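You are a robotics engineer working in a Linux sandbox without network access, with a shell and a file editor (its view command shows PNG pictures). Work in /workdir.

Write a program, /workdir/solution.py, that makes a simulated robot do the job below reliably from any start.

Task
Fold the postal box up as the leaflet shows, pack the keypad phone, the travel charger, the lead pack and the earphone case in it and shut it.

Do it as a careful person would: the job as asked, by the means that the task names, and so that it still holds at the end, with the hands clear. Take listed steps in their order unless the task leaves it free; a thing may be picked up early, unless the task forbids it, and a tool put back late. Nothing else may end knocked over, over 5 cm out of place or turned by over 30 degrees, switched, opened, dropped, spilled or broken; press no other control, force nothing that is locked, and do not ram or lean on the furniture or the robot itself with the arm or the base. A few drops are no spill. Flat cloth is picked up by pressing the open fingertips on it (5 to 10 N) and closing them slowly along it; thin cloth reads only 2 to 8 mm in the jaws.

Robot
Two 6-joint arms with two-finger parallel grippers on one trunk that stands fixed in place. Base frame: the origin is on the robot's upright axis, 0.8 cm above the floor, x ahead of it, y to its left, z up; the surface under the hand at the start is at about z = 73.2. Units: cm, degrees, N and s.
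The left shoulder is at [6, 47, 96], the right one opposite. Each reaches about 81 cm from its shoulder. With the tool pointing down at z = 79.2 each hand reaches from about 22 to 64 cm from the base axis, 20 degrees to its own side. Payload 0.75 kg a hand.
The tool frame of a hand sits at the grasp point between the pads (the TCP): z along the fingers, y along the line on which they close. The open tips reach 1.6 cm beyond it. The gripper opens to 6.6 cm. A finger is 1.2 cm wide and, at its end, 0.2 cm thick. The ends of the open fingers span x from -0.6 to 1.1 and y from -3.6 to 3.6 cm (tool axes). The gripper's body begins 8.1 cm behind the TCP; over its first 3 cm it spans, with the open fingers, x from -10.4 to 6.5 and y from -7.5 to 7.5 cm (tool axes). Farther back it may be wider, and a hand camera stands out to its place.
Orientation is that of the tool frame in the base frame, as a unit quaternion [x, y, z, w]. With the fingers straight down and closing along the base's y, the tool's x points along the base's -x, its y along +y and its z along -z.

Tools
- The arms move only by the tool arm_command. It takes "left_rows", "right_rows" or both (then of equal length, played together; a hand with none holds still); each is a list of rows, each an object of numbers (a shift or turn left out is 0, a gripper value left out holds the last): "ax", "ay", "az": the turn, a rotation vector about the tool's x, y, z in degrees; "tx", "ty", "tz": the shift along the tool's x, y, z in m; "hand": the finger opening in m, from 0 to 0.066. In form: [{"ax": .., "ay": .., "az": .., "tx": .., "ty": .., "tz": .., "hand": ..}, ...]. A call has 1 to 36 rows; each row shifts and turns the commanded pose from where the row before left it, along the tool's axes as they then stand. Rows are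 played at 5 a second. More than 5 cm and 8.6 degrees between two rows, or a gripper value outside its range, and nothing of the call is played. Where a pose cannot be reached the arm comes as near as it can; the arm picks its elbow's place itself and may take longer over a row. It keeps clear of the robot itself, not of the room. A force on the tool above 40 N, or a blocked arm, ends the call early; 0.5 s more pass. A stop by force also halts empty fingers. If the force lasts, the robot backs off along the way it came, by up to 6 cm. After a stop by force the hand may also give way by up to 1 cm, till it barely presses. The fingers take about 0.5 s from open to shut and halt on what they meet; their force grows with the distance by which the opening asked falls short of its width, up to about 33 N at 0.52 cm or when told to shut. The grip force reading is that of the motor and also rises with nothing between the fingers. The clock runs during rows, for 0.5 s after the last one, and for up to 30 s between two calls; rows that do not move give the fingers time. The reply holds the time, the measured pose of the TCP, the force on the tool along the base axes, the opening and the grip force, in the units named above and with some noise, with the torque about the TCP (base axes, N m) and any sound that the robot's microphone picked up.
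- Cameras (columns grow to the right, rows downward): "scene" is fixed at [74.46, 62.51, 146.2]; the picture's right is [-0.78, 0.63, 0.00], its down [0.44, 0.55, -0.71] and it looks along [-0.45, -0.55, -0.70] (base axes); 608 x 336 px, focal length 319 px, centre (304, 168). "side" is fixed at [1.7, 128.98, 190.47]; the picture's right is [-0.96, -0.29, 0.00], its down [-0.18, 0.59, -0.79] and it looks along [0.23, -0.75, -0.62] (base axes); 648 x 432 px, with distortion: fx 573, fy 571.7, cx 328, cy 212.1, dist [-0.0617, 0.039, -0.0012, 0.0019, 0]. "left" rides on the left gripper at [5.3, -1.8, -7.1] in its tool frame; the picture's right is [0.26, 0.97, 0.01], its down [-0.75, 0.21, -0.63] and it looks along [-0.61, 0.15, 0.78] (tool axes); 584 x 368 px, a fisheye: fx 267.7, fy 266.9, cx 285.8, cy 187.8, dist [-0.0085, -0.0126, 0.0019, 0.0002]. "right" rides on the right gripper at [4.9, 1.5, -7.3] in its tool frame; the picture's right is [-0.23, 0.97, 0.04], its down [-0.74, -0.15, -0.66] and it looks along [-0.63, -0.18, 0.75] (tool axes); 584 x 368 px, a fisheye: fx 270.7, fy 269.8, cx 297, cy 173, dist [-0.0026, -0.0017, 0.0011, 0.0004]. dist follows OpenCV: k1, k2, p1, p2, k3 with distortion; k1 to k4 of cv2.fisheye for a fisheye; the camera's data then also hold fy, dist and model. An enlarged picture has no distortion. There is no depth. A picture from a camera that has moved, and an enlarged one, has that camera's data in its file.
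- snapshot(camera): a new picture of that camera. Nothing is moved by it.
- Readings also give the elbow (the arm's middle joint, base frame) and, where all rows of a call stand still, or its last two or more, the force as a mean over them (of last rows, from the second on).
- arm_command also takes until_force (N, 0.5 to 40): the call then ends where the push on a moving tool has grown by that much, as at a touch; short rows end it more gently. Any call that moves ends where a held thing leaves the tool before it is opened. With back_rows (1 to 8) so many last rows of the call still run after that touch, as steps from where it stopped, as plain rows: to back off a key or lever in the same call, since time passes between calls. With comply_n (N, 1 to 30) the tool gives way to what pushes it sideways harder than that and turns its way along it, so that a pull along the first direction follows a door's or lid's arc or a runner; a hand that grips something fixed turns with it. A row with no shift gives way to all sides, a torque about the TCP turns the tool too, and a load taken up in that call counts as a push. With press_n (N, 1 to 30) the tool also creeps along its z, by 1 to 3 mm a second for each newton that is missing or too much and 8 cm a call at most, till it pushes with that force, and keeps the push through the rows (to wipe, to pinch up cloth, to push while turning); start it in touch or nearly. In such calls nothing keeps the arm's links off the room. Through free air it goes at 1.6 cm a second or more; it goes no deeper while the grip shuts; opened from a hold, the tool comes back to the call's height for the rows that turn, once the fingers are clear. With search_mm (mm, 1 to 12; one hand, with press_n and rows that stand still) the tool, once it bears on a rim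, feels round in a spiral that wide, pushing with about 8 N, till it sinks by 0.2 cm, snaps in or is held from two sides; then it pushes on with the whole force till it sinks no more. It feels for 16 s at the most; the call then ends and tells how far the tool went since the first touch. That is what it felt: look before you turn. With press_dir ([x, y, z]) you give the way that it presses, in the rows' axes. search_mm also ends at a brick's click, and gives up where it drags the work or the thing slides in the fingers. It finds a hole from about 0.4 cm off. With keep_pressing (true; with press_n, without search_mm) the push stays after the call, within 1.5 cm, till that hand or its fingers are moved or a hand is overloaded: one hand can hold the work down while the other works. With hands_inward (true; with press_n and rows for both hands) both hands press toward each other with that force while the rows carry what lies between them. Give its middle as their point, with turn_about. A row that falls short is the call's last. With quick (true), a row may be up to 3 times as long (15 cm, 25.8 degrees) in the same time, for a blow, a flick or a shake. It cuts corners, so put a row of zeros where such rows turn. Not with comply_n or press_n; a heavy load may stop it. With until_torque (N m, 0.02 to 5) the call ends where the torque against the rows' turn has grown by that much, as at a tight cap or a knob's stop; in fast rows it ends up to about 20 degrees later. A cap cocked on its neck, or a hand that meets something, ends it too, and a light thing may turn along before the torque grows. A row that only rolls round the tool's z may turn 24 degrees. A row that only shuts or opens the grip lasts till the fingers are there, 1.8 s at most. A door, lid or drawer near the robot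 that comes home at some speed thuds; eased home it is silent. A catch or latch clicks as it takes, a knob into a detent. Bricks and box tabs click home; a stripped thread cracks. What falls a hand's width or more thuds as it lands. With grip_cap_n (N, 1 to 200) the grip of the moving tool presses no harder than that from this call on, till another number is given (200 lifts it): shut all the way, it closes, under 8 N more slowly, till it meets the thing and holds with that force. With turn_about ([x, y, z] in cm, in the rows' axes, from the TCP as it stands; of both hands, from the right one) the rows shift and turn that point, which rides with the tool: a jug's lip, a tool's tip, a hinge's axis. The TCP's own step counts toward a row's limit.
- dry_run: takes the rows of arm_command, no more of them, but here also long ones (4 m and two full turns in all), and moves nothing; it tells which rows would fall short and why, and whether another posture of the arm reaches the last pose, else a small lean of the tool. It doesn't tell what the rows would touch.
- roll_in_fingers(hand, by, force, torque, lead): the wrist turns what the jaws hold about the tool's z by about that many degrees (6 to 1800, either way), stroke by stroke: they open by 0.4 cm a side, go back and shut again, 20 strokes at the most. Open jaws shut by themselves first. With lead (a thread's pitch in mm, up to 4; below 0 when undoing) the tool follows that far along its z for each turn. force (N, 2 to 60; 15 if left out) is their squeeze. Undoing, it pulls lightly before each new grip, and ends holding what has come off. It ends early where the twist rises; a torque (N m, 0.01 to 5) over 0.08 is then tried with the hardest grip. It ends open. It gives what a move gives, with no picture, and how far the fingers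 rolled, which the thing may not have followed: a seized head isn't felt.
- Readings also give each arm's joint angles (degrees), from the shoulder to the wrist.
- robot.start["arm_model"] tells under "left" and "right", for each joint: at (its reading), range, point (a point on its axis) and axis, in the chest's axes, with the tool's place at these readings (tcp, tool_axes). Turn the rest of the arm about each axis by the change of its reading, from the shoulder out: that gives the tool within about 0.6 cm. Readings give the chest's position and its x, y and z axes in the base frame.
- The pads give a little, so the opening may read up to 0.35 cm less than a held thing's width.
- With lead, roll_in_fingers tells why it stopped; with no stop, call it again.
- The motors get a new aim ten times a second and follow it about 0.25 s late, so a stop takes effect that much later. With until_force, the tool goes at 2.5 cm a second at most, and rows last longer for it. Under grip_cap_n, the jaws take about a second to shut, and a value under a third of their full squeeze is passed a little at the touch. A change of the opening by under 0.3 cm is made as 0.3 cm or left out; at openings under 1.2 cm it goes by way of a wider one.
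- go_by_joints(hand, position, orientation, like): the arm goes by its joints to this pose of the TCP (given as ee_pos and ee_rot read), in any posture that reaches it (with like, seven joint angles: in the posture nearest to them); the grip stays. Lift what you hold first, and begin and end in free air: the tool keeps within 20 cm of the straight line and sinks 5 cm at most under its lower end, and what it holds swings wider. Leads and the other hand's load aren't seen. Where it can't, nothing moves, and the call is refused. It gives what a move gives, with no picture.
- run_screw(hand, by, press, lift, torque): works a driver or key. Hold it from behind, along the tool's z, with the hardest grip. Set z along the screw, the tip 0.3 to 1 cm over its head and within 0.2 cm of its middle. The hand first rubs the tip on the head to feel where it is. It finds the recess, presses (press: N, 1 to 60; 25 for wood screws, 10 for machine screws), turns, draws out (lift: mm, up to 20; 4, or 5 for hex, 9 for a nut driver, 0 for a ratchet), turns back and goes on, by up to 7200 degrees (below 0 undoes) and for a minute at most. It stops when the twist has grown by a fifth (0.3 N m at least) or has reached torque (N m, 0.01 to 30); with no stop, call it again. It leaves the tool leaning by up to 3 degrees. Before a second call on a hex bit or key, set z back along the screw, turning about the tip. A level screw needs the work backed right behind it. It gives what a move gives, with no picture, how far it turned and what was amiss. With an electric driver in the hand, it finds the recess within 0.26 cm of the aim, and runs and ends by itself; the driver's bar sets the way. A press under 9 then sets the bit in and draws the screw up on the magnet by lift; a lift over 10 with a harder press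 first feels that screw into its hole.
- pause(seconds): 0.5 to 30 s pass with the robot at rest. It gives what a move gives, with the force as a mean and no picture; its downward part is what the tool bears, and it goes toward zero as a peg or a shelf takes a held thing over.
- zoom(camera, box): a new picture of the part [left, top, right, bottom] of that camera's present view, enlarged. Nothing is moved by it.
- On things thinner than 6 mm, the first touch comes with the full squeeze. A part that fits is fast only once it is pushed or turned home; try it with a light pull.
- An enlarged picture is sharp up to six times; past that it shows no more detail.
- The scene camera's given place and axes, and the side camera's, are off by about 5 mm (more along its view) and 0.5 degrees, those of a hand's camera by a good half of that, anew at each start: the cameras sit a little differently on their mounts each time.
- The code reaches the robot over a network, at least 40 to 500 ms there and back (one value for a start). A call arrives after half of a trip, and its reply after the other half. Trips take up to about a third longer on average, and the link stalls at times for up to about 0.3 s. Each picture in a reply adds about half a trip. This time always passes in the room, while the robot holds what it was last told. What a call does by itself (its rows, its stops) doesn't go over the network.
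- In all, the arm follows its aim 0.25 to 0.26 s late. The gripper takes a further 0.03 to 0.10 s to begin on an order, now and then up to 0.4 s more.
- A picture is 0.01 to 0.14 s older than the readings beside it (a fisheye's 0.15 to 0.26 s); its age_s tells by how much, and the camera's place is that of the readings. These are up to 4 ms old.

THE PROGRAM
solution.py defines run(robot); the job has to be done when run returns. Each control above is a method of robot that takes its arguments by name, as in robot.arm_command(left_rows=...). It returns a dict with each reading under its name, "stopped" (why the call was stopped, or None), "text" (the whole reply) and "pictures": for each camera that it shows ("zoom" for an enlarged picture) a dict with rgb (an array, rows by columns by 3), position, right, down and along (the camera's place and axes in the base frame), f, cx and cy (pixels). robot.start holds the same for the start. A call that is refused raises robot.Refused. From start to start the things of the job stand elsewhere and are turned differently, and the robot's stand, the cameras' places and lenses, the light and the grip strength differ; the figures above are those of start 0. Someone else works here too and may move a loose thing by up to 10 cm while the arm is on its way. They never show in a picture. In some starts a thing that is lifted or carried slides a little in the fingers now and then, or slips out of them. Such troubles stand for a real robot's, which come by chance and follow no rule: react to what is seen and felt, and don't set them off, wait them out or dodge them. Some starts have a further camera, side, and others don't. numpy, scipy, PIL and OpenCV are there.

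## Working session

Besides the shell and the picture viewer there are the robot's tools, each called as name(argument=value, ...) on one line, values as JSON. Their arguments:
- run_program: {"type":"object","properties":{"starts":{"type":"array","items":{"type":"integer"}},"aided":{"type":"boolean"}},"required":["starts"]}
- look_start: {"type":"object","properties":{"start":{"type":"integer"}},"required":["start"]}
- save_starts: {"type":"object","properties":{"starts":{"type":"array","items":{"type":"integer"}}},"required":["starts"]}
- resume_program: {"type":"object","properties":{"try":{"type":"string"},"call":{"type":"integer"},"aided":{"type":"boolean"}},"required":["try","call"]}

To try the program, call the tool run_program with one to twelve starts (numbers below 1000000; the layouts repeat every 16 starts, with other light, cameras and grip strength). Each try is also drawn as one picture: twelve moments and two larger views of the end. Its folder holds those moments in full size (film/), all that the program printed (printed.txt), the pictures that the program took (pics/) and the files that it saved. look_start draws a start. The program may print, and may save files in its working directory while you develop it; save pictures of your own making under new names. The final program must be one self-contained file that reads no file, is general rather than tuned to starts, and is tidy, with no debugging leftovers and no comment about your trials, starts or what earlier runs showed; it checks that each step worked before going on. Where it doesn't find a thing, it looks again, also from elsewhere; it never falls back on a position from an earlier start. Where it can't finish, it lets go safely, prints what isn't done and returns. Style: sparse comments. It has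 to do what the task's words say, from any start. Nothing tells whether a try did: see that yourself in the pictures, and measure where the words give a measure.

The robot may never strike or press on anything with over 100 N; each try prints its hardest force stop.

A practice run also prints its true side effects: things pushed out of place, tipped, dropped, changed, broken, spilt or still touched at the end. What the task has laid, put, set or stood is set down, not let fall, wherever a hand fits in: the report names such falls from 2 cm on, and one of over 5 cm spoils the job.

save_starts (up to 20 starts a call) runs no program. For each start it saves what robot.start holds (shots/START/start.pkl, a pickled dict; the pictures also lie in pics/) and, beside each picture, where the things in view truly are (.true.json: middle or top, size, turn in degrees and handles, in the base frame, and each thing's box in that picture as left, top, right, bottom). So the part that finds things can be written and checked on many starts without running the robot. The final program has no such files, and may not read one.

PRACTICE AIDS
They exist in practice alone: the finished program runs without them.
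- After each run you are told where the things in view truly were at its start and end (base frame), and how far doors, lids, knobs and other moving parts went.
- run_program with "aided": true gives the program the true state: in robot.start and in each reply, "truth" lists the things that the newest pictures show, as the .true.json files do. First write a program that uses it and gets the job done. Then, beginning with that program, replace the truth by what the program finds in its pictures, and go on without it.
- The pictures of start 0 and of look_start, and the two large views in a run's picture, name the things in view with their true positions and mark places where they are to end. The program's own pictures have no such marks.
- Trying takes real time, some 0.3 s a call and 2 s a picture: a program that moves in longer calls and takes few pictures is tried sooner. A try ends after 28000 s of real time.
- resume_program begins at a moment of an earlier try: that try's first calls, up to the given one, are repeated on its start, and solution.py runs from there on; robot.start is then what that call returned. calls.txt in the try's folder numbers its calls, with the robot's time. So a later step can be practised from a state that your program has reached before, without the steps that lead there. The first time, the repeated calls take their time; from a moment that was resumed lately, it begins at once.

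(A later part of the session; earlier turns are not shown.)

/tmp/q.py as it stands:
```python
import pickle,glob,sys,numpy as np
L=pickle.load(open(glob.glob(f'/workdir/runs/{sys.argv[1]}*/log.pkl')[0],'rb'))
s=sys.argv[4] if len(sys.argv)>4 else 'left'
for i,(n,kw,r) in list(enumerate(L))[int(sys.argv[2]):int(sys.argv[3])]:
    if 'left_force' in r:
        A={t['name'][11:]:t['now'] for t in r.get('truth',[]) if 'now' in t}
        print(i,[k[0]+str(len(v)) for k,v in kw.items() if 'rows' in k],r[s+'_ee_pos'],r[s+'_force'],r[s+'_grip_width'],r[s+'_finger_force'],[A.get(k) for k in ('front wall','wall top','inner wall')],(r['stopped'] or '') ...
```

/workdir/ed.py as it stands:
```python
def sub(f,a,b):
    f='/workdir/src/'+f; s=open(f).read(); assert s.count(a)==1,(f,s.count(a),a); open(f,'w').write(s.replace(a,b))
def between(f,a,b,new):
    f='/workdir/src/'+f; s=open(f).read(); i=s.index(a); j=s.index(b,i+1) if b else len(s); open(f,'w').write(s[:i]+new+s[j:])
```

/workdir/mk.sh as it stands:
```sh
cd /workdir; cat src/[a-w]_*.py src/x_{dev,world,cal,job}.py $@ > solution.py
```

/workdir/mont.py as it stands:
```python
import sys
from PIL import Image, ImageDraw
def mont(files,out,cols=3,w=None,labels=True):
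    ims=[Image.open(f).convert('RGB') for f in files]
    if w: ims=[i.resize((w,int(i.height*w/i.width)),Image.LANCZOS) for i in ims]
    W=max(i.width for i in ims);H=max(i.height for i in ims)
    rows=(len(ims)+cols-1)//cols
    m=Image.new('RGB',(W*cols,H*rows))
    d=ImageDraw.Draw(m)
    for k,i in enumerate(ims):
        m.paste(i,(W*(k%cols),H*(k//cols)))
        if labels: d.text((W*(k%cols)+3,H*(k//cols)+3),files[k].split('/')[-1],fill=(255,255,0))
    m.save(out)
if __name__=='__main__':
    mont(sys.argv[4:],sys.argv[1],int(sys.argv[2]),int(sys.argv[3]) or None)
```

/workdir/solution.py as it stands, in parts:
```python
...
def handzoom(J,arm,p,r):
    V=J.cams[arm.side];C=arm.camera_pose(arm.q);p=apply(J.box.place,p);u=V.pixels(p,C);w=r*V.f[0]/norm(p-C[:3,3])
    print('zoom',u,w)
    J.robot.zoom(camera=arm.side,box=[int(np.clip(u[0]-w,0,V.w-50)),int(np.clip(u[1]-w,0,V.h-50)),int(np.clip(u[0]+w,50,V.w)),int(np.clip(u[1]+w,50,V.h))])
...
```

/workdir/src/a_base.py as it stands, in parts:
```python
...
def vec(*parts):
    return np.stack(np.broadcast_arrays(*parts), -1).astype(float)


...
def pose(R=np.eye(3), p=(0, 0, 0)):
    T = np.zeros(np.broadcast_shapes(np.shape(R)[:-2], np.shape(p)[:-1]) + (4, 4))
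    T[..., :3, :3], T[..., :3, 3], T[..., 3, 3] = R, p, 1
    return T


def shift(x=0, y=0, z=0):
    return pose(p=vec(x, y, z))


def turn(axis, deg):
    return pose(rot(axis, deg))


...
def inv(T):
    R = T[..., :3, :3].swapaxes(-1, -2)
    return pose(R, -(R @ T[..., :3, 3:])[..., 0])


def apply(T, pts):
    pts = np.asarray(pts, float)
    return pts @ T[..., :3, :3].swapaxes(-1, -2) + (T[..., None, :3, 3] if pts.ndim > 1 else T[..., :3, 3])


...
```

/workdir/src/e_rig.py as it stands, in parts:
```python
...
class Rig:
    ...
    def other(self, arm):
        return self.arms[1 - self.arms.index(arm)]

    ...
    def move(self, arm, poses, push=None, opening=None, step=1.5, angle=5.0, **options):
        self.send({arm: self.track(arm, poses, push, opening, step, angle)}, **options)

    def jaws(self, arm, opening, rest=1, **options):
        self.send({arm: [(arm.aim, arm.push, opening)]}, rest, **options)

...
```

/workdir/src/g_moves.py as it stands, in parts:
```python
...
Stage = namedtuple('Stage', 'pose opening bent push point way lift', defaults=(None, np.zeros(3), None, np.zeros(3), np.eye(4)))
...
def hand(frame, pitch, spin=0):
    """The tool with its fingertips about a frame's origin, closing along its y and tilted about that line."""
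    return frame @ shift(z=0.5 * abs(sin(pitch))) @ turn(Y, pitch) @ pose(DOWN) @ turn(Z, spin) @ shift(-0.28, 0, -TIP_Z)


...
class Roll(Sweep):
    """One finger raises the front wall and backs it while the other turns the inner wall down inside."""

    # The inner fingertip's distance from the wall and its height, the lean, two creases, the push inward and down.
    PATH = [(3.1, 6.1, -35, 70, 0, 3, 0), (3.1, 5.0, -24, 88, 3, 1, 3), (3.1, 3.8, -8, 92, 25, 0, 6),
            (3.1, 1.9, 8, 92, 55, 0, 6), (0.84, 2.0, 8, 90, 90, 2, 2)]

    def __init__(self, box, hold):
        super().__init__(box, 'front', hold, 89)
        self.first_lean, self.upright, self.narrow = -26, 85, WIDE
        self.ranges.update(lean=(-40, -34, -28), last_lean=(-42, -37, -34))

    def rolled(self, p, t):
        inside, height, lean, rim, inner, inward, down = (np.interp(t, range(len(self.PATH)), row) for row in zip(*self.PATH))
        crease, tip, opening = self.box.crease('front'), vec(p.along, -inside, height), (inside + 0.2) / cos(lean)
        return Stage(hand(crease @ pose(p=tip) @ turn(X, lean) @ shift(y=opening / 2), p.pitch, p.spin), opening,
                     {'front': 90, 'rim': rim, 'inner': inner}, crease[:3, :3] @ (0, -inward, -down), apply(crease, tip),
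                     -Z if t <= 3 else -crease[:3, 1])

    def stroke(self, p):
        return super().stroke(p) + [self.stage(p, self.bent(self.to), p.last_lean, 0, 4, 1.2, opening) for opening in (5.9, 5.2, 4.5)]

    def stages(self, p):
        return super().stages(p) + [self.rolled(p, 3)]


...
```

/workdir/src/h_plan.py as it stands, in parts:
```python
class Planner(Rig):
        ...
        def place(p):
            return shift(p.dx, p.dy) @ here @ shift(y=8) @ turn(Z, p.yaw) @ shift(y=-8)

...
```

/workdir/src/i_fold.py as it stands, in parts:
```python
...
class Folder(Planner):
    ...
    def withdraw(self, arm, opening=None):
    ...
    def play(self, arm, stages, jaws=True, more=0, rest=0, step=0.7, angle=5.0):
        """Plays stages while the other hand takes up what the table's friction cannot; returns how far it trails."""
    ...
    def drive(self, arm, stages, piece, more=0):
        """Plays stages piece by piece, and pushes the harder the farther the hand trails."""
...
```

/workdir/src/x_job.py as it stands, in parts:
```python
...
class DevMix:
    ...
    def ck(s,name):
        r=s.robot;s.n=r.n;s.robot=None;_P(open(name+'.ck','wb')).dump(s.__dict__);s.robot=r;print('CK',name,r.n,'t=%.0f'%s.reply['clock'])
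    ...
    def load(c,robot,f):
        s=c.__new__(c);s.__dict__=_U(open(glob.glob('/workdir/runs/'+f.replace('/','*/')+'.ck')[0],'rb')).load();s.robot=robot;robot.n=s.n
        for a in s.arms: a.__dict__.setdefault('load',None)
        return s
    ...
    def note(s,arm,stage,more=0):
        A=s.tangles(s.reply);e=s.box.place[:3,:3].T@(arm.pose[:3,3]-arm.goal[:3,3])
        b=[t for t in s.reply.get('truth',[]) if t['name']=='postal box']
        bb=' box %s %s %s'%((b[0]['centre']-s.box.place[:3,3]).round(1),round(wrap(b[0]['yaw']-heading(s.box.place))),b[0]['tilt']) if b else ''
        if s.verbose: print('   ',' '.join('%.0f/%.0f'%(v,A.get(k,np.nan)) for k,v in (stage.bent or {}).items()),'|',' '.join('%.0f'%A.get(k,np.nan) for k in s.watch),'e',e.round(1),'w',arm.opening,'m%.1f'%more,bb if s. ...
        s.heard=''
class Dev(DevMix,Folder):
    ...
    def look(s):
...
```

resume_program(try="045_start6", call=289, aided=true)

```text
start 6: the program ran to its end; ended at 563 s after 38 calls; force stops 0; side effects: post box is still touched; post box front is still touched; post box inner is still touched; picture: runs/048_start6/film.png
truly, at the start (base frame, cm): postal box middle [42.6, 4.8, 75.0], turned -170.0 degrees; keypad phone middle [28.9, 32.0, 75.7], turned 128.0 degrees; postal box inside top [42.6, 4.6, 75.1], turned -170.0 degrees; travel charger middle [50.0, 32.9, 75.8], turned 174.0 degrees; lead pack middle [46.4, -41.3, 75.8], turned -123.0 degrees; earphone case middle [38.7, -36.0, 75.8], turned -59.0 degrees; postal box right front ear middle [27.2, 13.6, 75.0], turned to -0.0 degrees (shut 90.0, open 0.0); postal box right lid wing middle [33.9, -19.1, 75.0], turned to 0.0 degrees (shut 90.0, open 0.0); postal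 box right side middle [29.1, 2.5, 75.0], turned to 0.0 degrees (shut 90.0, open 0.0); postal box right back ear middle [31.0, -8.4, 75.0], turned to 0.0 degrees (shut 90.0, open 0.0); postal box front wall middle [40.7, 15.7, 75.0], turned to -0.0 degrees (shut 90.0, open 0.0); postal box wall top middle [40.2, 18.5, 75.0], turned to -0.0 degrees (shut 90.0, open 0.0); postal box lid middle [46.2, -16.6, 75.0], turned to 0.0 degrees (shut 90.0, open 0.0); postal box inner wall middle [39.7, 21.2, 75.0], turned to -0.0 degrees (shut 90.0, open 0.0); postal box back wall middle [44.4, -6.2, 75.0], turned to -0.0 degrees (shut 90.0, open 0.0); postal box lid flap middle [48.0, -26.6, 75.0], turned to 0.0 degrees (shut 90.0, open 0.0)
truly, at the end (base frame, cm): postal box middle [39.4, -3.1, 75.0], turned -168.0 degrees; keypad phone middle [28.9, 32.0, 75.7], turned 128.0 degrees; postal box inside top [39.4, -3.2, 75.1], turned -168.0 degrees; travel charger middle [50.0, 32.9, 75.8], turned 174.0 degrees; lead pack middle [46.4, -41.3, 75.8], turned -123.0 degrees; earphone case middle [34.9, -39.3, 75.8], turned -61.0 degrees; postal box inner wall middle [37.9, 4.0, 77.6], turned to 61.8 degrees (shut 90.0, open 0.0); postal box front wall middle [37.5, 5.5, 77.4], turned to 88.8 degrees (shut 90.0, open 0.0); postal box wall top middle [37.6, 5.2, 79.8], turned to 97.2 degrees (shut 90.0, open 0.0); postal box left front ear middle [45.6, 6.8, 77.4], turned to 89.6 degrees (shut 90.0, open 0.0); postal box right back ear middle [33.0, -13.2, 77.4], turned to 84.6 degrees (shut 90.0, open 0.0); postal box back wall middle [41.7, -13.9, 75.0], turned to 0.0 degrees (shut 90.0, open 0.0); postal box right side middle [28.5, -5.4, 77.4], turned to 91.2 degrees (shut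 90.0, open 0.0); postal box right front ear middle [29.6, 3.4, 77.4], turned to 89.6 degrees (shut 90.0, open 0.0); postal box left back ear middle [49.4, -9.7, 77.4], turned to 83.9 degrees (shut 90.0, open 0.0); postal box left side middle [50.2, -0.7, 77.4], turned to 90.4 degrees (shut 90.0, open 0.0)
truly, parts that move: postal box right front ear turns from 90 (shut) to 0 (open) degrees: -0 at the start, -0 to 93.9 on the way, 89.6 at the end; postal box right lid wing turns from 90 (shut) to 0 (open) degrees: 0 at the start, 0 to 0 on the way, 0 at the end; postal box right side turns from 90 (shut) to 0 (open) degrees: 0 at the start, 0 to 91.4 on the way, 91.2 at the end; postal box right back ear turns from 90 (shut) to 0 (open) degrees: 0 at the start, 0 to 84.7 on the way, 84.6 at the end; postal box front wall turns from 90 (shut) to 0 (open) degrees: -0 at the start, -0 to 90.6 on the way, 88.8 at the end; postal box wall top turns from 90 (shut) to 0 (open) degrees: -0 at the start, -0 to 98.1 on the way, 97.2 at the end; postal box lid turns from 90 (shut) to 0 (open) degrees: 0 at the start, 0 to 0 on the way, 0 at the end; postal box inner wall turns from 90 (shut) to 0 (open) degrees: -0 at the start, -0 to 61.8 on the way, 61.8 at the end
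```

```bash
cd /workdir; tail -14 runs/048*/dev.txt; python mont.py /tmp/b.png 3 500 $(ls runs/048*/pics/*.png | tail -5)
```

```text
 plan Roll front along=1.2 pitch=11.9 lean=-35.1 last_lean=-39.2 spin=0.0 hx=2.3 hy=4.6 hturn=87.2 hlean=6.8 hpitch=12.6 fault=0.0 score=0.2 left
  look [  39.4   -2.8 -167.5] back ear+=85 inner=2 rim=74 side+=91 front ear-=82 front=2 back ear-=84 front ear+=89 side-=89
  look [  39.4   -2.9 -167.7] inner=1 rim=74 front=10 back ear+=85 front ear-=82 side+=91 front ear+=89 back ear-=84 side-=88
CK a 316 t=552
    90/84 84/86 2/2 | 91 88 89 89 e [0.1 0.1 0. ] w 3.67 m0.0  
    90/83 92/94 22/13 | 91 90 90 90 e [ 0.  -0.1  0.4] w 3.33 m0.1  
    90/88 92/98 55/49 | 91 90 90 90 e [-0.2  0.2 -0.4] w 3.34 m1.7  
CK b 319 t=557
    90/89 92/98 62/55 | 91 90 90 90 e [-0.1  0.2 -0.4] w 2.83 m0.0  
    90/89 91/97 76/62 | 91 90 90 90 e [-0.1  0.4 -0.4] w 2.28 m-0.2  
CK c 322 t=562
zoom [323.21567831 -48.18586377] 83.31198034404271
zoom [258.73770953 196.76353657] 76.52201293683063
zoom [125.96664205 -79.71635517] 85.72633945129684
```

View /tmp/b.png

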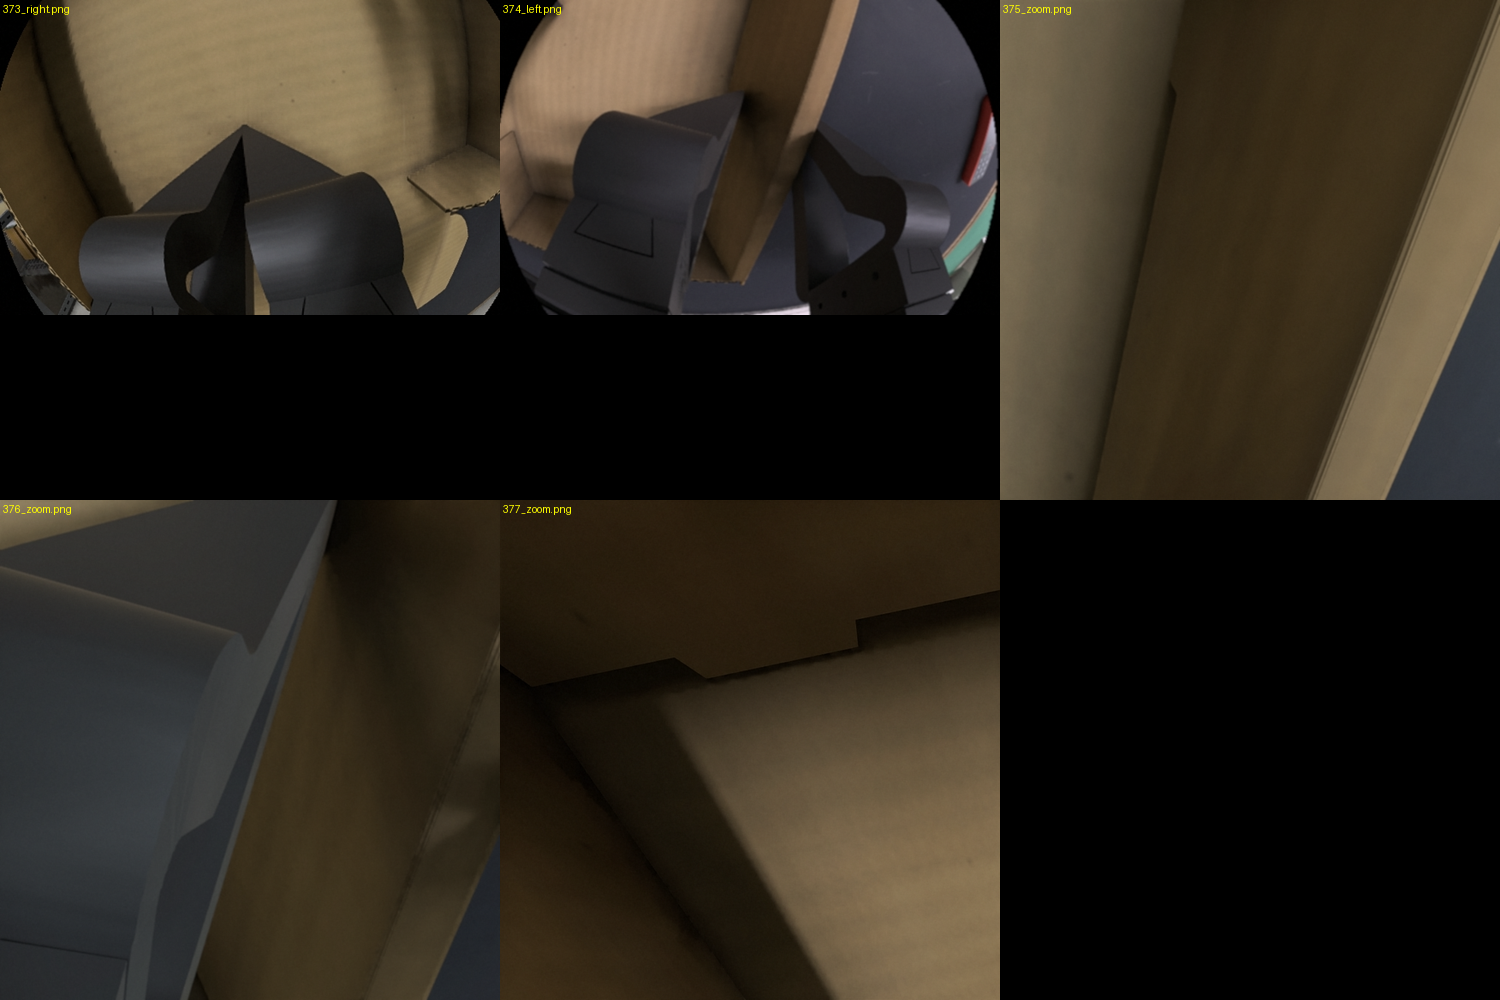

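```bash
cd /workdir; sed -n '1,13p' /tmp/m.py > /tmp/helpers.py; cat /tmp/helpers.py >> src/x_job.py; cat > /tmp/m.py <<'E'
def main(robot):
    J=Dev.load(robot,'048/c');J.watch=('side+','side-');p=J.p;mv=J.mv;a=p.arm;st=mv.rolled(p,3.6)
    def N(t): print(t,a.grip,a.force,end='');J.note(a,st)
    J.jaws(a,0,rest=3);N('shut')
    for i in range(2):
        J.jaws(a,a.opening+0.4);N('open');J.jaws(a,0,rest=2);N('shut')
    T=a.goal;c=J.box.place@shift(0,-7.6,1.5)
    for r in (-8,-16,-24,0,8,16):
        J.move(a,c@turn(X,r)@inv(c)@T,rest=1);N('roll %d'%r)
E
bash mk.sh /tmp/m.py
```

```text
(no output)
```

resume_program(try="048_start6", call=322, aided=true)

```text
start 6: the program ran to its end; ended at 574 s after 9 calls; force stops 1, the hardest at 42 N; side effects: post box is still touched; post box front is still touched; post box inner is still touched; picture: runs/049_start6/film.png
truly, at the start (base frame, cm): postal box middle [42.6, 4.8, 75.0], turned -170.0 degrees; keypad phone middle [28.9, 32.0, 75.7], turned 128.0 degrees; postal box inside top [42.6, 4.6, 75.1], turned -170.0 degrees; travel charger middle [50.0, 32.9, 75.8], turned 174.0 degrees; lead pack middle [46.4, -41.3, 75.8], turned -123.0 degrees; earphone case middle [38.7, -36.0, 75.8], turned -59.0 degrees; postal box right front ear middle [27.2, 13.6, 75.0], turned to -0.0 degrees (shut 90.0, open 0.0); postal box right lid wing middle [33.9, -19.1, 75.0], turned to 0.0 degrees (shut 90.0, open 0.0); postal box right side middle [29.1, 2.5, 75.0], turned to 0.0 degrees (shut 90.0, open 0.0); postal box right back ear middle [31.0, -8.4, 75.0], turned to 0.0 degrees (shut 90.0, open 0.0); postal box front wall middle [40.7, 15.7, 75.0], turned to -0.0 degrees (shut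 90.0, open 0.0); postal box wall top middle [40.2, 18.5, 75.0], turned to -0.0 degrees (shut 90.0, open 0.0); postal box lid middle [46.2, -16.6, 75.0], turned to 0.0 degrees (shut 90.0, open 0.0); postal box inner wall middle [39.7, 21.2, 75.0], turned to -0.0 degrees (shut 90.0, open 0.0); postal box back wall middle [44.4, -6.2, 75.0], turned to -0.0 degrees (shut 90.0, open 0.0); postal box lid flap middle [48.0, -26.6, 75.0], turned to 0.0 degrees (shut 90.0, open 0.0)
truly, at the end (base frame, cm): postal box middle [38.7, -2.6, 75.3], turned -166.0 degrees; keypad phone middle [28.9, 32.0, 75.7], turned 128.0 degrees; postal box inside top [38.8, -2.7, 75.4], turned -166.0 degrees; travel charger middle [50.0, 32.9, 75.8], turned 174.0 degrees; lead pack middle [46.4, -41.3, 75.8], turned -123.0 degrees; earphone case middle [34.9, -39.3, 75.8], turned -61.0 degrees; postal box wall top middle [36.8, 5.3, 80.5], turned to 77.9 degrees (shut 90.0, open 0.0); postal box inner wall middle [36.9, 5.1, 78.1], turned to 102.5 degrees (shut 90.0, open 0.0); postal box front wall middle [36.7, 5.8, 78.0], turned to 90.5 degrees (shut 90.0, open 0.0); postal box back wall middle [41.3, -13.4, 75.0], turned to 1.8 degrees (shut 90.0, open 0.0); postal box right back ear middle [32.6, -12.9, 77.4], turned to 84.6 degrees (shut 90.0, open 0.0); postal box left front ear middle [44.8, 7.4, 78.0], turned to 89.9 degrees (shut 90.0, open 0.0); postal box right front ear middle [28.9, 3.5, 77.9], turned to 89.9 degrees (shut 90.0, open 0.0); postal box right side middle [28.0, -5.2, 77.7], turned to 91.2 degrees (shut 90.0, open 0.0); postal box left back ear middle [48.9, -9.1, 77.4], turned to 83.7 degrees (shut 90.0, open 0.0); postal box left side middle [49.6, 0.0, 77.7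], turned to 90.3 degrees (shut 90.0, open 0.0)
truly, parts that move: postal box right front ear turns from 90 (shut) to 0 (open) degrees: -0 at the start, -0 to 93.9 on the way, 89.9 at the end; postal box right lid wing turns from 90 (shut) to 0 (open) degrees: 0 at the start, 0 to 0 on the way, 0 at the end; postal box right side turns from 90 (shut) to 0 (open) degrees: 0 at the start, 0 to 91.4 on the way, 91.2 at the end; postal box right back ear turns from 90 (shut) to 0 (open) degrees: 0 at the start, 0 to 84.7 on the way, 84.6 at the end; postal box front wall turns from 90 (shut) to 0 (open) degrees: -0 at the start, -0 to 90.7 on the way, 90.5 at the end; postal box wall top turns from 90 (shut) to 0 (open) degrees: -0 at the start, -0 to 98.1 on the way, 77.9 at the end; postal box lid turns from 90 (shut) to 0 (open) degrees: 0 at the start, 0 to 0 on the way, 0 at the end; postal box inner wall turns from 90 (shut) to 0 (open) degrees: -0 at the start, -0 to 106.6 on the way, 102.5 at the end
Traceback (most recent call last):
  File "solution.py", line 534, in move
    self.send({arm: self.track(arm, poses, push, opening, step, angle)}, **options)
    ~~~~~~~~~^^^^^^^^^^^^^^^^^^^^^^^^^^^^^^^^^^^^^^^^^^^^^^^^^^^^^^^^^^^^^^^^^^^^^^
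  File "solution.py", line 516, in send
    raise Failed('a move ended early: ' + trouble)
<run_path>.Failed: a move ended early: stopped in row 6 (right hand): the force on the tool passed its limit at 42 N (the readings are from after the stop); the commanded pose is now the measured one
```

```bash
cd /workdir; tail -14 runs/049*/dev.txt
```

```text
shut 30.1 [ 14.65 -17.22  -3.97]    90/89 91/95 76/64 | 91 90 e [-0.1  0.4 -0.4] w 2.18 m0.0  
open 2.1 [ 4.73 -5.69 -4.47]    90/89 91/98 76/60 | 91 90 e [ 0.   0.3 -0.3] w 2.64 m0.0  
shut 32.5 [  9.45 -11.18  -0.72]    90/90 91/85 76/77 | 91 90 e [ 0.1  0.3 -0.2] w 1.96 m0.0  
open 1.4 [  9.34 -11.36  -4.23]    90/89 91/96 76/62 | 91 90 e [ 0.1  0.3 -0.2] w 2.43 m0.0  
shut 33.2 [ 10.56 -12.77  -0.74]    90/90 91/81 76/82 | 91 90 e [ 0.1  0.3 -0.2] w 1.85 m0.0  
roll -8 33.5 [-0.2  4.1  3.5]    90/91 91/76 76/91 | 91 90 e [ 0.1  0.1 -0. ] w 1.98 m0.0  
roll -16 33.0 [ 0.   2.  -3.5]    90/90 91/74 76/107 | 91 90 e [-0.2  1.2 -0. ] w 1.47 m0.0  
roll -24 33.3 [ 17.6 -29.3  -1.4]    90/90 91/77 76/103 | 91 90 e [0.6 2.1 0.2] w 1.89 m0.0  
```

```bash
cd /workdir; cat > /tmp/m.py <<'E'
def main(robot):
    J=Dev.load(robot,'048/c');J.watch=('side+','side-');p=J.p;mv=J.mv;a=p.arm;st=mv.rolled(p,3.6)
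    def N(t): print(t,a.grip,a.force,end='');J.note(a,st)
    J.jaws(a,0,rest=3);N('shut')
    for i in range(2):
        J.jaws(a,a.opening+0.4);N('open');J.jaws(a,0,rest=2);N('shut')
    T=a.goal;c=J.box.place@shift(0,-7.6,1.5)
    for r in (-8,-12,-15,-8,0):
        J.move(a,c@turn(X,r)@inv(c)@T,rest=1);N('roll %d'%r)
    for i in range(5):
        J.jaws(a,a.opening+0.35);N('open')
    J.withdraw(a,3);J.look()
E
bash mk.sh /tmp/m.py
```

```text
(no output)
```

resume_program(try="048_start6", call=322, aided=true)

```text
start 6: the program ran to its end; ended at 584 s after 19 calls; force stops 0; side effects: post box is still touched; picture: runs/050_start6/film.png
truly, at the start (base frame, cm): postal box middle [42.6, 4.8, 75.0], turned -170.0 degrees; keypad phone middle [28.9, 32.0, 75.7], turned 128.0 degrees; postal box inside top [42.6, 4.6, 75.1], turned -170.0 degrees; travel charger middle [50.0, 32.9, 75.8], turned 174.0 degrees; lead pack middle [46.4, -41.3, 75.8], turned -123.0 degrees; earphone case middle [38.7, -36.0, 75.8], turned -59.0 degrees; postal box right front ear middle [27.2, 13.6, 75.0], turned to -0.0 degrees (shut 90.0, open 0.0); postal box right lid wing middle [33.9, -19.1, 75.0], turned to 0.0 degrees (shut 90.0, open 0.0); postal box right side middle [29.1, 2.5, 75.0], turned to 0.0 degrees (shut 90.0, open 0.0); postal box right back ear middle [31.0, -8.4, 75.0], turned to 0.0 degrees (shut 90.0, open 0.0); postal box front wall middle [40.7, 15.7, 75.0], turned to -0.0 degrees (shut 90.0, open 0.0); postal box wall top middle [40.2, 18.5, 75.0], turned to -0.0 degrees (shut 90.0, open 0.0); postal box lid middle [46.2, -16.6, 75.0], turned to 0.0 degrees (shut 90.0, open 0.0); postal box inner wall middle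 [39.7, 21.2, 75.0], turned to -0.0 degrees (shut 90.0, open 0.0); postal box back wall middle [44.4, -6.2, 75.0], turned to -0.0 degrees (shut 90.0, open 0.0); postal box lid flap middle [48.0, -26.6, 75.0], turned to 0.0 degrees (shut 90.0, open 0.0)
truly, at the end (base frame, cm): postal box middle [39.3, -3.2, 75.0], turned -168.0 degrees; keypad phone middle [28.9, 32.0, 75.7], turned 128.0 degrees; postal box inside top [39.3, -3.4, 75.1], turned -168.0 degrees; travel charger middle [50.0, 32.9, 75.8], turned 174.0 degrees; lead pack middle [46.4, -41.3, 75.8], turned -123.0 degrees; earphone case middle [34.9, -39.3, 75.8], turned -61.0 degrees; postal box right back ear middle [33.0, -13.4, 77.4], turned to 84.6 degrees (shut 90.0, open 0.0); postal box back wall middle [41.7, -14.1, 75.0], turned to 0.0 degrees (shut 90.0, open 0.0); postal box wall top middle [37.5, 5.0, 79.9], turned to 82.8 degrees (shut 90.0, open 0.0); postal box inner wall middle [37.6, 4.6, 77.6], turned to 96.3 degrees (shut 90.0, open 0.0); postal box front wall middle [37.4, 5.3, 77.4], turned to 89.5 degrees (shut 90.0, open 0.0); postal box right side middle [28.4, -5.6, 77.4], turned to 91.1 degrees (shut 90.0, open 0.0); postal box left back ear middle [49.3, -9.8, 77.4], turned to 83.8 degrees (shut 90.0, open 0.0); postal box left side middle [50.2, -0.8, 77.4], turned to 90.2 degrees (shut 90.0, open 0.0); postal box right front ear middle [29.5, 3.2, 77.4], turned to 89.6 degrees (shut 90.0, open 0.0); postal box lid middle [44.0, -24.4, 75.0], turned to -0.0 degrees (shut 90.0, open 0.0)
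truly, parts that move: postal box right front ear turns from 90 (shut) to 0 (open) degrees: -0 at the start, -0 to 89.6 on the way, 89.6 at the end; postal box right lid wing turns from 90 (shut) to 0 (open) degrees: 0 at the start, 0 to 0 on the way, 0 at the end; postal box right side turns from 90 (shut) to 0 (open) degrees: 0 at the start, 0 to 91.2 on the way, 91.1 at the end; postal box right back ear turns from 90 (shut) to 0 (open) degrees: 0 at the start, 0 to 84.6 on the way, 84.6 at the end; postal box front wall turns from 90 (shut) to 0 (open) degrees: -0 at the start, -0 to 90.7 on the way, 89.5 at the end; postal box wall top turns from 90 (shut) to 0 (open) degrees: -0 at the start, -0 to 97.6 on the way, 82.8 at the end; postal box lid turns from 90 (shut) to 0 (open) degrees: 0 at the start, 0 to 0 on the way, -0 at the end; postal box inner wall turns from 90 (shut) to 0 (open) degrees: -0 at the start, -0 to 110 on the way, 96.3 at the end
```

```bash
cd /workdir; tail -17 runs/050*/dev.txt
```

```text
shut 30.1 [ 14.65 -17.22  -3.97]    90/89 91/95 76/64 | 91 90 e [-0.1  0.4 -0.4] w 2.18 m0.0  
open 2.1 [ 4.85 -5.83 -4.48]    90/89 91/98 76/60 | 91 90 e [ 0.   0.3 -0.3] w 2.64 m0.0  
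shut 32.5 [  9.38 -11.09  -0.71]    90/90 91/85 76/77 | 91 90 e [ 0.1  0.3 -0.2] w 1.96 m0.0  
open 1.4 [  9.34 -11.36  -4.23]    90/89 91/96 76/62 | 91 90 e [ 0.1  0.3 -0.2] w 2.43 m0.0  
shut 33.2 [ 10.56 -12.77  -0.74]    90/90 91/81 76/82 | 91 90 e [ 0.1  0.3 -0.2] w 1.85 m0.0  
roll -8 33.5 [-0.2  4.1  3.5]    90/91 91/76 76/91 | 91 90 e [ 0.1  0.1 -0. ] w 1.98 m0.0  
roll -12 33.0 [-0.6  5.8 -1.6]    90/90 91/70 76/110 | 91 90 e [-0.4  0.6 -0.1] w 1.33 m0.0  
roll -15 33.4 [ 12.9 -14.4  -0.5]    90/90 91/73 76/107 | 91 90 e [-0.3  1.1 -0. ] w 1.42 m0.0  
roll -8 32.5 [ 10.5 -13.    1.1]    90/90 91/73 76/107 | 91 90 e [ 0.2 -0.2 -0.1] w 1.29 m0.0  
roll 0 33.2 [ 11.9 -14.   -3.1]    90/90 91/73 76/107 | 91 90 e [ 0.3 -0.  -0. ] w 0.91 m0.0  
open 0.0 [ 7.71 -9.57 -2.07]    90/90 91/83 76/96 | 91 90 e [ 0.2 -0.  -0.1] w 1.31 m0.0  heard: click, click
open 0.2 [ 7.56 -8.98 -2.26]    90/90 91/83 76/96 | 91 90 e [ 0.2  0.  -0.1] w 1.71 m0.0  
open 0.0 [  8.95 -10.61  -3.05]    90/90 91/83 76/96 | 91 90 e [ 0.2 -0.1 -0.3] w 2.01 m0.0  
open 0.0 [  9.98 -11.87  -3.53]    90/90 91/83 76/96 | 91 90 e [ 0.2 -0.1 -0.3] w 2.41 m0.0  
open 0.1 [ 1.75 -1.91 -3.1 ]    90/90 91/83 76/96 | 91 90 e [ 0.3 -0.2 -0.3] w 2.71 m0.0  
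  look [  39.3   -3.2 -167.6] back ear+=85 rim=83 inner=96 front=90 side+=91 back ear-=84 side-=90 front ear+=90
```

```bash
cd /workdir; python - <<'E'
from ed import *
sub('g_moves.py',"(3.1, 1.9, 8, 92, 55, 0, 6), (0.84, 2.0, 8, 90, 90, 2, 2)]","(3.1, 1.9, 6, 92, 55, 0, 6), (2.2, 1.3, -6, 90, 65, 0, 2), (0.84, 1.4, -6, 90, 90, 0, -2)]")
E
cat > /tmp/m.py <<'E'
def main(robot):
    J=Dev.load(robot,'048/a');J.watch=('side+','side-');p=J.p;mv=J.mv;a=p.arm;st=mv.rolled(p,5)
    def N(t): print(t,a.grip,a.force,end='');J.note(a,st)
    J.drive(p.arm,[mv.rolled(p,t) for t in np.linspace(0,3,9)],3)
    J.play(a,[mv.rolled(p,t) for t in (3.5,4)]);N('4')
    J.jaws(a,a.asked,grip_cap_n=24)
    J.play(a,[mv.rolled(p,t)._replace(opening=0) for t in (4.3,4.6,5)],rest=3);N('5')
    T=a.goal;c=J.box.place@shift(0,-7.6,1.5)
    for r in (-5,-10,-15):
        if a.opening<1.6: break
        J.move(a,c@turn(X,r)@inv(c)@T,rest=1);N('roll %d'%r)
    J.jaws(a,3);N('open')
    J.withdraw(a,3);J.look();J.ck('a')
E
bash mk.sh /tmp/m.py
```

```text
(no output)
```

resume_program(try="048_start6", call=316, aided=true)

```text
start 6: the program ran to its end; ended at 570 s after 14 calls; force stops 0; side effects: post box is still touched; picture: runs/051_start6/film.png
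truly, at the start (base frame, cm): postal box middle [42.6, 4.8, 75.0], turned -170.0 degrees; keypad phone middle [28.9, 32.0, 75.7], turned 128.0 degrees; postal box inside top [42.6, 4.6, 75.1], turned -170.0 degrees; travel charger middle [50.0, 32.9, 75.8], turned 174.0 degrees; lead pack middle [46.4, -41.3, 75.8], turned -123.0 degrees; earphone case middle [38.7, -36.0, 75.8], turned -59.0 degrees; postal box right front ear middle [27.2, 13.6, 75.0], turned to -0.0 degrees (shut 90.0, open 0.0); postal box right lid wing middle [33.9, -19.1, 75.0], turned to 0.0 degrees (shut 90.0, open 0.0); postal box right side middle [29.1, 2.5, 75.0], turned to 0.0 degrees (shut 90.0, open 0.0); postal box right back ear middle [31.0, -8.4, 75.0], turned to 0.0 degrees (shut 90.0, open 0.0); postal box front wall middle [40.7, 15.7, 75.0], turned to -0.0 degrees (shut 90.0, open 0.0); postal box wall top middle [40.2, 18.5, 75.0], turned to -0.0 degrees (shut 90.0, open 0.0); postal box lid middle [46.2, -16.6, 75.0], turned to 0.0 degrees (shut 90.0, open 0.0); postal box inner wall middle [39.7, 21.2, 75.0], turned to -0.0 degrees (shut 90.0, open 0.0); postal box back wall middle [44.4, -6.2, 75.0], turned to -0.0 degrees (shut 90.0, open 0.0); postal box lid flap middle [48.0, -26.6, 75.0], turned to 0.0 degrees (shut 90.0, open 0.0)
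truly, at the end (base frame, cm): postal box middle [39.1, -3.0, 75.0], turned -167.0 degrees; keypad phone middle [28.9, 32.0, 75.7], turned 128.0 degrees; postal box inside top [39.1, -3.1, 75.1], turned -167.0 degrees; travel charger middle [50.0, 32.9, 75.8], turned 174.0 degrees; lead pack middle [46.4, -41.3, 75.8], turned -123.0 degrees; earphone case middle [34.9, -39.3, 75.8], turned -61.0 degrees; postal box inner wall middle [37.0, 5.9, 80.1], turned to 35.2 degrees (shut 90.0, open 0.0); postal box right back ear middle [32.9, -13.2, 77.4], turned to 84.6 degrees (shut 90.0, open 0.0); postal box back wall middle [41.6, -13.8, 75.0], turned to 0.2 degrees (shut 90.0, open 0.0); postal box wall top middle [36.5, 8.3, 79.0], turned to 75.4 degrees (shut 90.0, open 0.0); postal box left front ear middle [45.2, 7.2, 77.5], turned to 86.5 degrees (shut 90.0, open 0.0); postal box front wall middle [36.8, 7.0, 76.9], turned to 50.3 degrees (shut 90.0, open 0.0); postal box right side middle [28.3, -5.5, 77.4], turned to 91.1 degrees (shut 90.0, open 0.0); postal box left back ear middle [49.3, -9.5, 77.5], turned to 83.9 degrees (shut 90.0, open 0.0); postal box left side middle [50.0, -0.5, 77.4], turned to 89.1 degrees (shut 90.0, open 0.0); postal box right front ear middle [29.2, 3.3, 77.4], turned to 88.7 degrees (shut 90.0, open 0.0)
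truly, parts that move: postal box right front ear turns from 90 (shut) to 0 (open) degrees: -0 at the start, -0 to 93.9 on the way, 88.7 at the end; postal box right lid wing turns from 90 (shut) to 0 (open) degrees: 0 at the start, 0 to 0 on the way, 0 at the end; postal box right side turns from 90 (shut) to 0 (open) degrees: 0 at the start, 0 to 91.4 on the way, 91.1 at the end; postal box right back ear turns from 90 (shut) to 0 (open) degrees: 0 at the start, 0 to 84.7 on the way, 84.6 at the end; postal box front wall turns from 90 (shut) to 0 (open) degrees: -0 at the start, -0 to 90.6 on the way, 50.3 at the end; postal box wall top turns from 90 (shut) to 0 (open) degrees: -0 at the start, -0 to 98.1 on the way, 75.4 at the end; postal box lid turns from 90 (shut) to 0 (open) degrees: 0 at the start, 0 to 0 on the way, 0 at the end; postal box inner wall turns from 90 (shut) to 0 (open) degrees: -0 at the start, -0 to 63.7 on the way, 35.2 at the end
```

```bash
cd /workdir; tail -17 runs/051*/dev.txt
```

```text
4 2.6 [ 11.2 -14.2  -2.6]5 19.2 [ 14.61 -18.91  -7.59]roll -5 18.3 [-8.   6.8 -3.4]roll -10 20.5 [-0.4 -0.7 -2. ]roll -15 20.4 [-11.5  12.6  -1.7]open 1.7 [-10.84  11.86   1.36]  look [  39.1   -3.  -166.9] inner=35 back ear+=85 rim=75 front ear-=86 front=50 side+=91 back ear-=84 side-=89 front ear+=89
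CK a 330 t=570
```

```bash
cd /workdir; python /tmp/q.py 051 0 13; python - <<'E'
import pickle,glob,collections
M=collections.defaultdict(float)
for f in sorted(glob.glob('runs/*/log.pkl')):
    try: L=pickle.load(open(f,'rb'))
    except Exception as e: continue
    for n,kw,r in L:
        for s in('left','right'):
            if s+'_finger_force' in r: k=(f.split('_')[1].split('/')[0],s);M[k]=max(M[k],r[s+'_finger_force'])
print(dict(M))
E
```

```text
0 [] [38.87, 5.35, 81.21] [2.5, -1.5, -0.4] 4.53 0.3 [88.1, 71.6, 1.4] 
1 ['l3', 'r3'] [39.11, 5.34, 80.56] [-7.2, 9.5, 2.4] 3.67 0.1 [84.2, 86.6, 1.7] 
2 ['l5', 'r5'] [39.41, 4.9, 80.41] [-8.7, 9.2, 12.7] 3.35 0.0 [83.6, 93.8, 12.7] 
3 ['l6', 'r6'] [39.81, 4.12, 78.16] [-8.3, 8.3, 6.2] 3.4 1.1 [88.4, 98.1, 46.2] 
4 ['l4', 'r4'] [39.57, 4.86, 77.63] [11.2, -14.2, -2.6] 2.32 2.6 [88.7, 97.9, 59.1] 
5 ['l2'] [39.57, 4.86, 77.63] [10.5, -14.0, -3.5] 2.32 2.4 [88.7, 97.9, 59.1] 
6 ['l6', 'r6'] [39.36, 5.02, 77.65] [13.8, -18.3, -7.3] 2.08 19.2 [88.7, 96.6, 62.7] 
7 ['l2'] [39.27, 4.94, 77.99] [-8.0, 6.8, -3.4] 2.07 18.3 [88.7, 96.4, 62.9] 
8 ['l2'] [39.34, 4.78, 78.08] [-0.4, -0.7, -2.0] 2.11 20.5 [88.7, 96.2, 63.2] 
9 ['l2'] [39.38, 4.67, 78.18] [-11.5, 12.6, -1.7] 2.22 20.4 [88.8, 95.8, 63.7] 
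10 ['l2'] [39.4, 4.71, 78.38] [-11.2, 11.3, 0.9] 3.07 1.7 [88.5, 97.0, 54.8] 
11 ['l1'] [39.4, 4.72, 78.37] [-9.2, 10.9, 3.8] 3.06 1.2 [88.6, 97.2, 54.8] 
12 ['l2'] [39.4, 4.72, 78.37] [-9.2, 9.7, 4.7] 3.06 1.1 [88.6, 97.3, 54.8] 
{('start6', 'left'): 33.5, ('start6', 'right'): 33.4, ('start12', 'left'): 33.3, ('start12', 'right'): 26.8}
```

```bash
cd /workdir; python - <<'E'
from ed import *
sub('g_moves.py',"(2.2, 1.3, -6, 90, 65, 0, 2), (0.84, 1.4, -6, 90, 90, 0, -2)]","(2.2, 1.3, -8, 90, 65, 0, 2), (0.84, 1.4, 6, 90, 90, 0, -2)]")
E
cat > /tmp/m.py <<'E'
def main(robot):
    J=Dev.load(robot,'048/a');J.watch=('side+','side-');p=J.p;mv=J.mv;a=p.arm;st=mv.rolled(p,5)
    def N(t): print(t,a.grip,a.force,end='');J.note(a,st)
    J.drive(p.arm,[mv.rolled(p,t) for t in np.linspace(0,3,9)],3)
    J.play(a,[mv.rolled(p,t) for t in (3.5,4)]);J.verbose=1;N('4');J.ck('a')
    J.jaws(a,0,grip_cap_n=24);N('shut')
    for t in (4.25,4.5,4.75,5):
        J.play(a,[mv.rolled(p,t)],False,rest=1)
    T=a.goal;c=J.box.place@shift(0,-7.6,1.5)
    for r in (5,10,15):
        if a.opening<1.4: break
        J.move(a,c@turn(X,r)@inv(c)@T,rest=1);N('roll %d'%r)
    J.jaws(a,3);N('open')
E
bash mk.sh /tmp/m.py
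```

```text
(no output)
```

resume_program(try="048_start6", call=316, aided=true)

```text
start 6: the program ran to its end; ended at 570 s after 13 calls; force stops 0; side effects: post box is still touched; post box inner is still touched; picture: runs/052_start6/film.png
truly, at the start (base frame, cm): postal box middle [42.6, 4.8, 75.0], turned -170.0 degrees; keypad phone middle [28.9, 32.0, 75.7], turned 128.0 degrees; postal box inside top [42.6, 4.6, 75.1], turned -170.0 degrees; travel charger middle [50.0, 32.9, 75.8], turned 174.0 degrees; lead pack middle [46.4, -41.3, 75.8], turned -123.0 degrees; earphone case middle [38.7, -36.0, 75.8], turned -59.0 degrees; postal box right front ear middle [27.2, 13.6, 75.0], turned to -0.0 degrees (shut 90.0, open 0.0); postal box right lid wing middle [33.9, -19.1, 75.0], turned to 0.0 degrees (shut 90.0, open 0.0); postal box right side middle [29.1, 2.5, 75.0], turned to 0.0 degrees (shut 90.0, open 0.0); postal box right back ear middle [31.0, -8.4, 75.0], turned to 0.0 degrees (shut 90.0, open 0.0); postal box front wall middle [40.7, 15.7, 75.0], turned to -0.0 degrees (shut 90.0, open 0.0); postal box wall top middle [40.2, 18.5, 75.0], turned to -0.0 degrees (shut 90.0, open 0.0); postal box lid middle [46.2, -16.6, 75.0], turned to 0.0 degrees (shut 90.0, open 0.0); postal box inner wall middle [39.7, 21.2, 75.0], turned to -0.0 degrees (shut 90.0, open 0.0); postal box back wall middle [44.4, -6.2, 75.0], turned to -0.0 degrees (shut 90.0, open 0.0); postal box lid flap middle [48.0, -26.6, 75.0], turned to 0.0 degrees (shut 90.0, open 0.0)
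truly, at the end (base frame, cm): postal box middle [39.2, -3.0, 75.0], turned -167.0 degrees; keypad phone middle [28.9, 32.0, 75.7], turned 128.0 degrees; postal box inside top [39.2, -3.2, 75.1], turned -167.0 degrees; travel charger middle [50.0, 32.9, 75.8], turned 174.0 degrees; lead pack middle [46.4, -41.3, 75.8], turned -123.0 degrees; earphone case middle [34.9, -39.3, 75.8], turned -61.0 degrees; postal box front wall middle [37.3, 5.5, 77.4], turned to 88.5 degrees (shut 90.0, open 0.0); postal box wall top middle [37.4, 5.2, 79.8], turned to 96.6 degrees (shut 90.0, open 0.0); postal box inner wall middle [37.7, 3.7, 77.7], turned to 55.0 degrees (shut 90.0, open 0.0); postal box right back ear middle [32.9, -13.2, 77.4], turned to 84.6 degrees (shut 90.0, open 0.0); postal box back wall middle [41.6, -13.9, 75.0], turned to 0.0 degrees (shut 90.0, open 0.0); postal box right side middle [28.4, -5.4, 77.4], turned to 91.1 degrees (shut 90.0, open 0.0); postal box left back ear middle [49.3, -9.6, 77.4], turned to 83.9 degrees (shut 90.0, open 0.0); postal box left side middle [50.1, -0.6, 77.4], turned to 90.3 degrees (shut 90.0, open 0.0); postal box lid middle [43.9, -24.2, 75.0], turned to -0.0 degrees (shut 90.0, open 0.0); postal box right lid wing middle [31.7, -27.3, 75.0], turned to 0.0 degrees (shut 90.0, open 0.0)
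truly, parts that move: postal box right front ear turns from 90 (shut) to 0 (open) degrees: -0 at the start, -0 to 90 on the way, 89.6 at the end; postal box right lid wing turns from 90 (shut) to 0 (open) degrees: 0 at the start, 0 to 0 on the way, 0 at the end; postal box right side turns from 90 (shut) to 0 (open) degrees: 0 at the start, 0 to 91.1 on the way, 91.1 at the end; postal box right back ear turns from 90 (shut) to 0 (open) degrees: 0 at the start, 0 to 84.6 on the way, 84.6 at the end; postal box front wall turns from 90 (shut) to 0 (open) degrees: -0 at the start, -0 to 88.7 on the way, 88.5 at the end; postal box wall top turns from 90 (shut) to 0 (open) degrees: -0 at the start, -0 to 98.1 on the way, 96.6 at the end; postal box lid turns from 90 (shut) to 0 (open) degrees: 0 at the start, 0 to 0 on the way, -0 at the end; postal box inner wall turns from 90 (shut) to 0 (open) degrees: -0 at the start, -0 to 64.8 on the way, 55 at the end
```

```bash
cd /workdir; tail -17 runs/052*/dev.txt
```

```text
4 2.1 [ 10.9 -13.7  -2.6]    90/89 90/98 90/57 | 91 90 e [-0.1  0.4  0.1] w 2.5 m0.0  
CK a 320 t=558
shut 19.8 [ 5.41 -8.99 -0.4 ]    90/89 90/97 90/62 | 91 90 e [-0.1  0.3  0.1] w 2.1 m0.0  
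    90/89 90/97 71/63 | 91 90 e [-0.1  0.5  0.1] w 2.09 m0.0  
    90/89 90/96 78/63 | 91 90 e [-0.1  0.6  0. ] w 2.09 m0.0  
    90/89 90/96 84/63 | 91 90 e [-0.   0.7  0. ] w 2.13 m0.0  
    90/89 90/96 90/64 | 91 90 e [-0.   0.8  0.1] w 2.17 m0.0  
roll 5 17.7 [ 13.1 -19.6  -7.2]    90/89 90/96 90/64 | 91 90 e [0.1 0.8 0.2] w 2.04 m0.0  
roll 10 17.5 [ 11.1 -17.6  -6.1]    90/89 90/95 90/64 | 91 90 e [0.1 0.8 0.3] w 1.94 m0.0  
roll 15 18.0 [ 11.4 -14.9  -4.9]    90/89 90/95 90/65 | 91 90 e [0.1 0.7 0.5] w 1.89 m0.0  
open 1.5 [  8.96 -12.11  -4.46]    90/88 90/97 90/55 | 91 90 e [0.1 0.7 0.4] w 3.04 m0.0  
```

```bash
cd /workdir; python /tmp/q.py 050 0 13; cat > /tmp/m.py <<'E'
def main(robot):
    J=Dev.load(robot,'052/a');J.watch=('side+','side-');p=J.p;mv=J.mv;a=p.arm;J.verbose=2
    def stage(inside,height,lean,opening,inward,down):
        crease, tip = J.box.crease('front'), vec(p.along, -inside, height)
        return Stage(hand(crease @ pose(p=tip) @ turn(X, lean) @ shift(y=opening / 2), p.pitch, p.spin), opening,
                     {'front': 90, 'rim': 90, 'inner': 90}, crease[:3, :3] @ (0, -inward, -down), apply(crease, tip),-crease[:3, 1])
    J.play(a,[stage(2.2,1.2,-4,o,3,0) for o in (3,3.5,4)])
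    for f in (5,8,11,14):
        J.play(a,[stage(1.5,1.2,-4,4,f,0)],rest=2);print(a.force,a.grip)
    h=J.other(a);handzoom(J,h,(6.17,-6.5,0),4)
    for i in range(3):
        J.play(a,[stage(1.5,1.2,-4,4,14,-6*i-6)],rest=2);print(a.force,a.grip)
E
bash mk.sh /tmp/m.py
```

```text
0 [] [39.75, 4.6, 78.04] [15.0, -18.9, -4.2] 2.28 15.3 [88.8, 97.3, 61.6] 
1 ['l4'] [39.74, 4.6, 78.05] [14.8, -17.1, -2.9] 2.18 30.1 [89.1, 95.4, 63.8] 
2 ['l2'] [39.59, 4.66, 78.13] [1.2, -2.2, -3.6] 2.64 2.1 [88.7, 97.6, 59.7] 
3 ['l3'] [39.56, 4.62, 78.18] [11.1, -13.3, 0.3] 1.96 32.5 [90.4, 85.1, 76.7] 
4 ['l2'] [39.49, 4.61, 78.17] [3.9, -5.4, -4.8] 2.43 1.4 [88.7, 96.2, 62.0] 
5 ['l3'] [39.48, 4.64, 78.21] [11.1, -13.0, 0.2] 1.85 33.2 [90.5, 81.3, 82.3] 
6 ['l3'] [39.58, 4.49, 78.34] [-0.2, 4.1, 3.5] 1.98 33.5 [90.7, 76.1, 90.8] 
7 ['l2'] [39.36, 4.92, 78.23] [-0.6, 5.8, -1.6] 1.33 33.0 [90.5, 70.1, 110.0] 
8 ['l2'] [38.82, 5.09, 78.25] [12.9, -14.4, -0.5] 1.42 33.4 [90.5, 72.8, 107.4] 
9 ['l3'] [39.32, 4.8, 78.25] [10.5, -13.0, 1.1] 1.29 32.5 [90.5, 73.2, 107.0] 
10 ['l3'] [39.27, 4.94, 78.36] [11.9, -14.0, -3.1] 0.91 33.2 [90.5, 73.0, 107.2] 
11 ['l2'] [39.31, 4.95, 78.35] [4.6, -5.6, -2.1] 1.31 0.0 [89.5, 82.8, 96.3] 
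12 ['l2'] [39.39, 4.93, 78.34] [9.5, -10.3, -2.8] 1.71 0.2 [89.5, 82.8, 96.3] 
```

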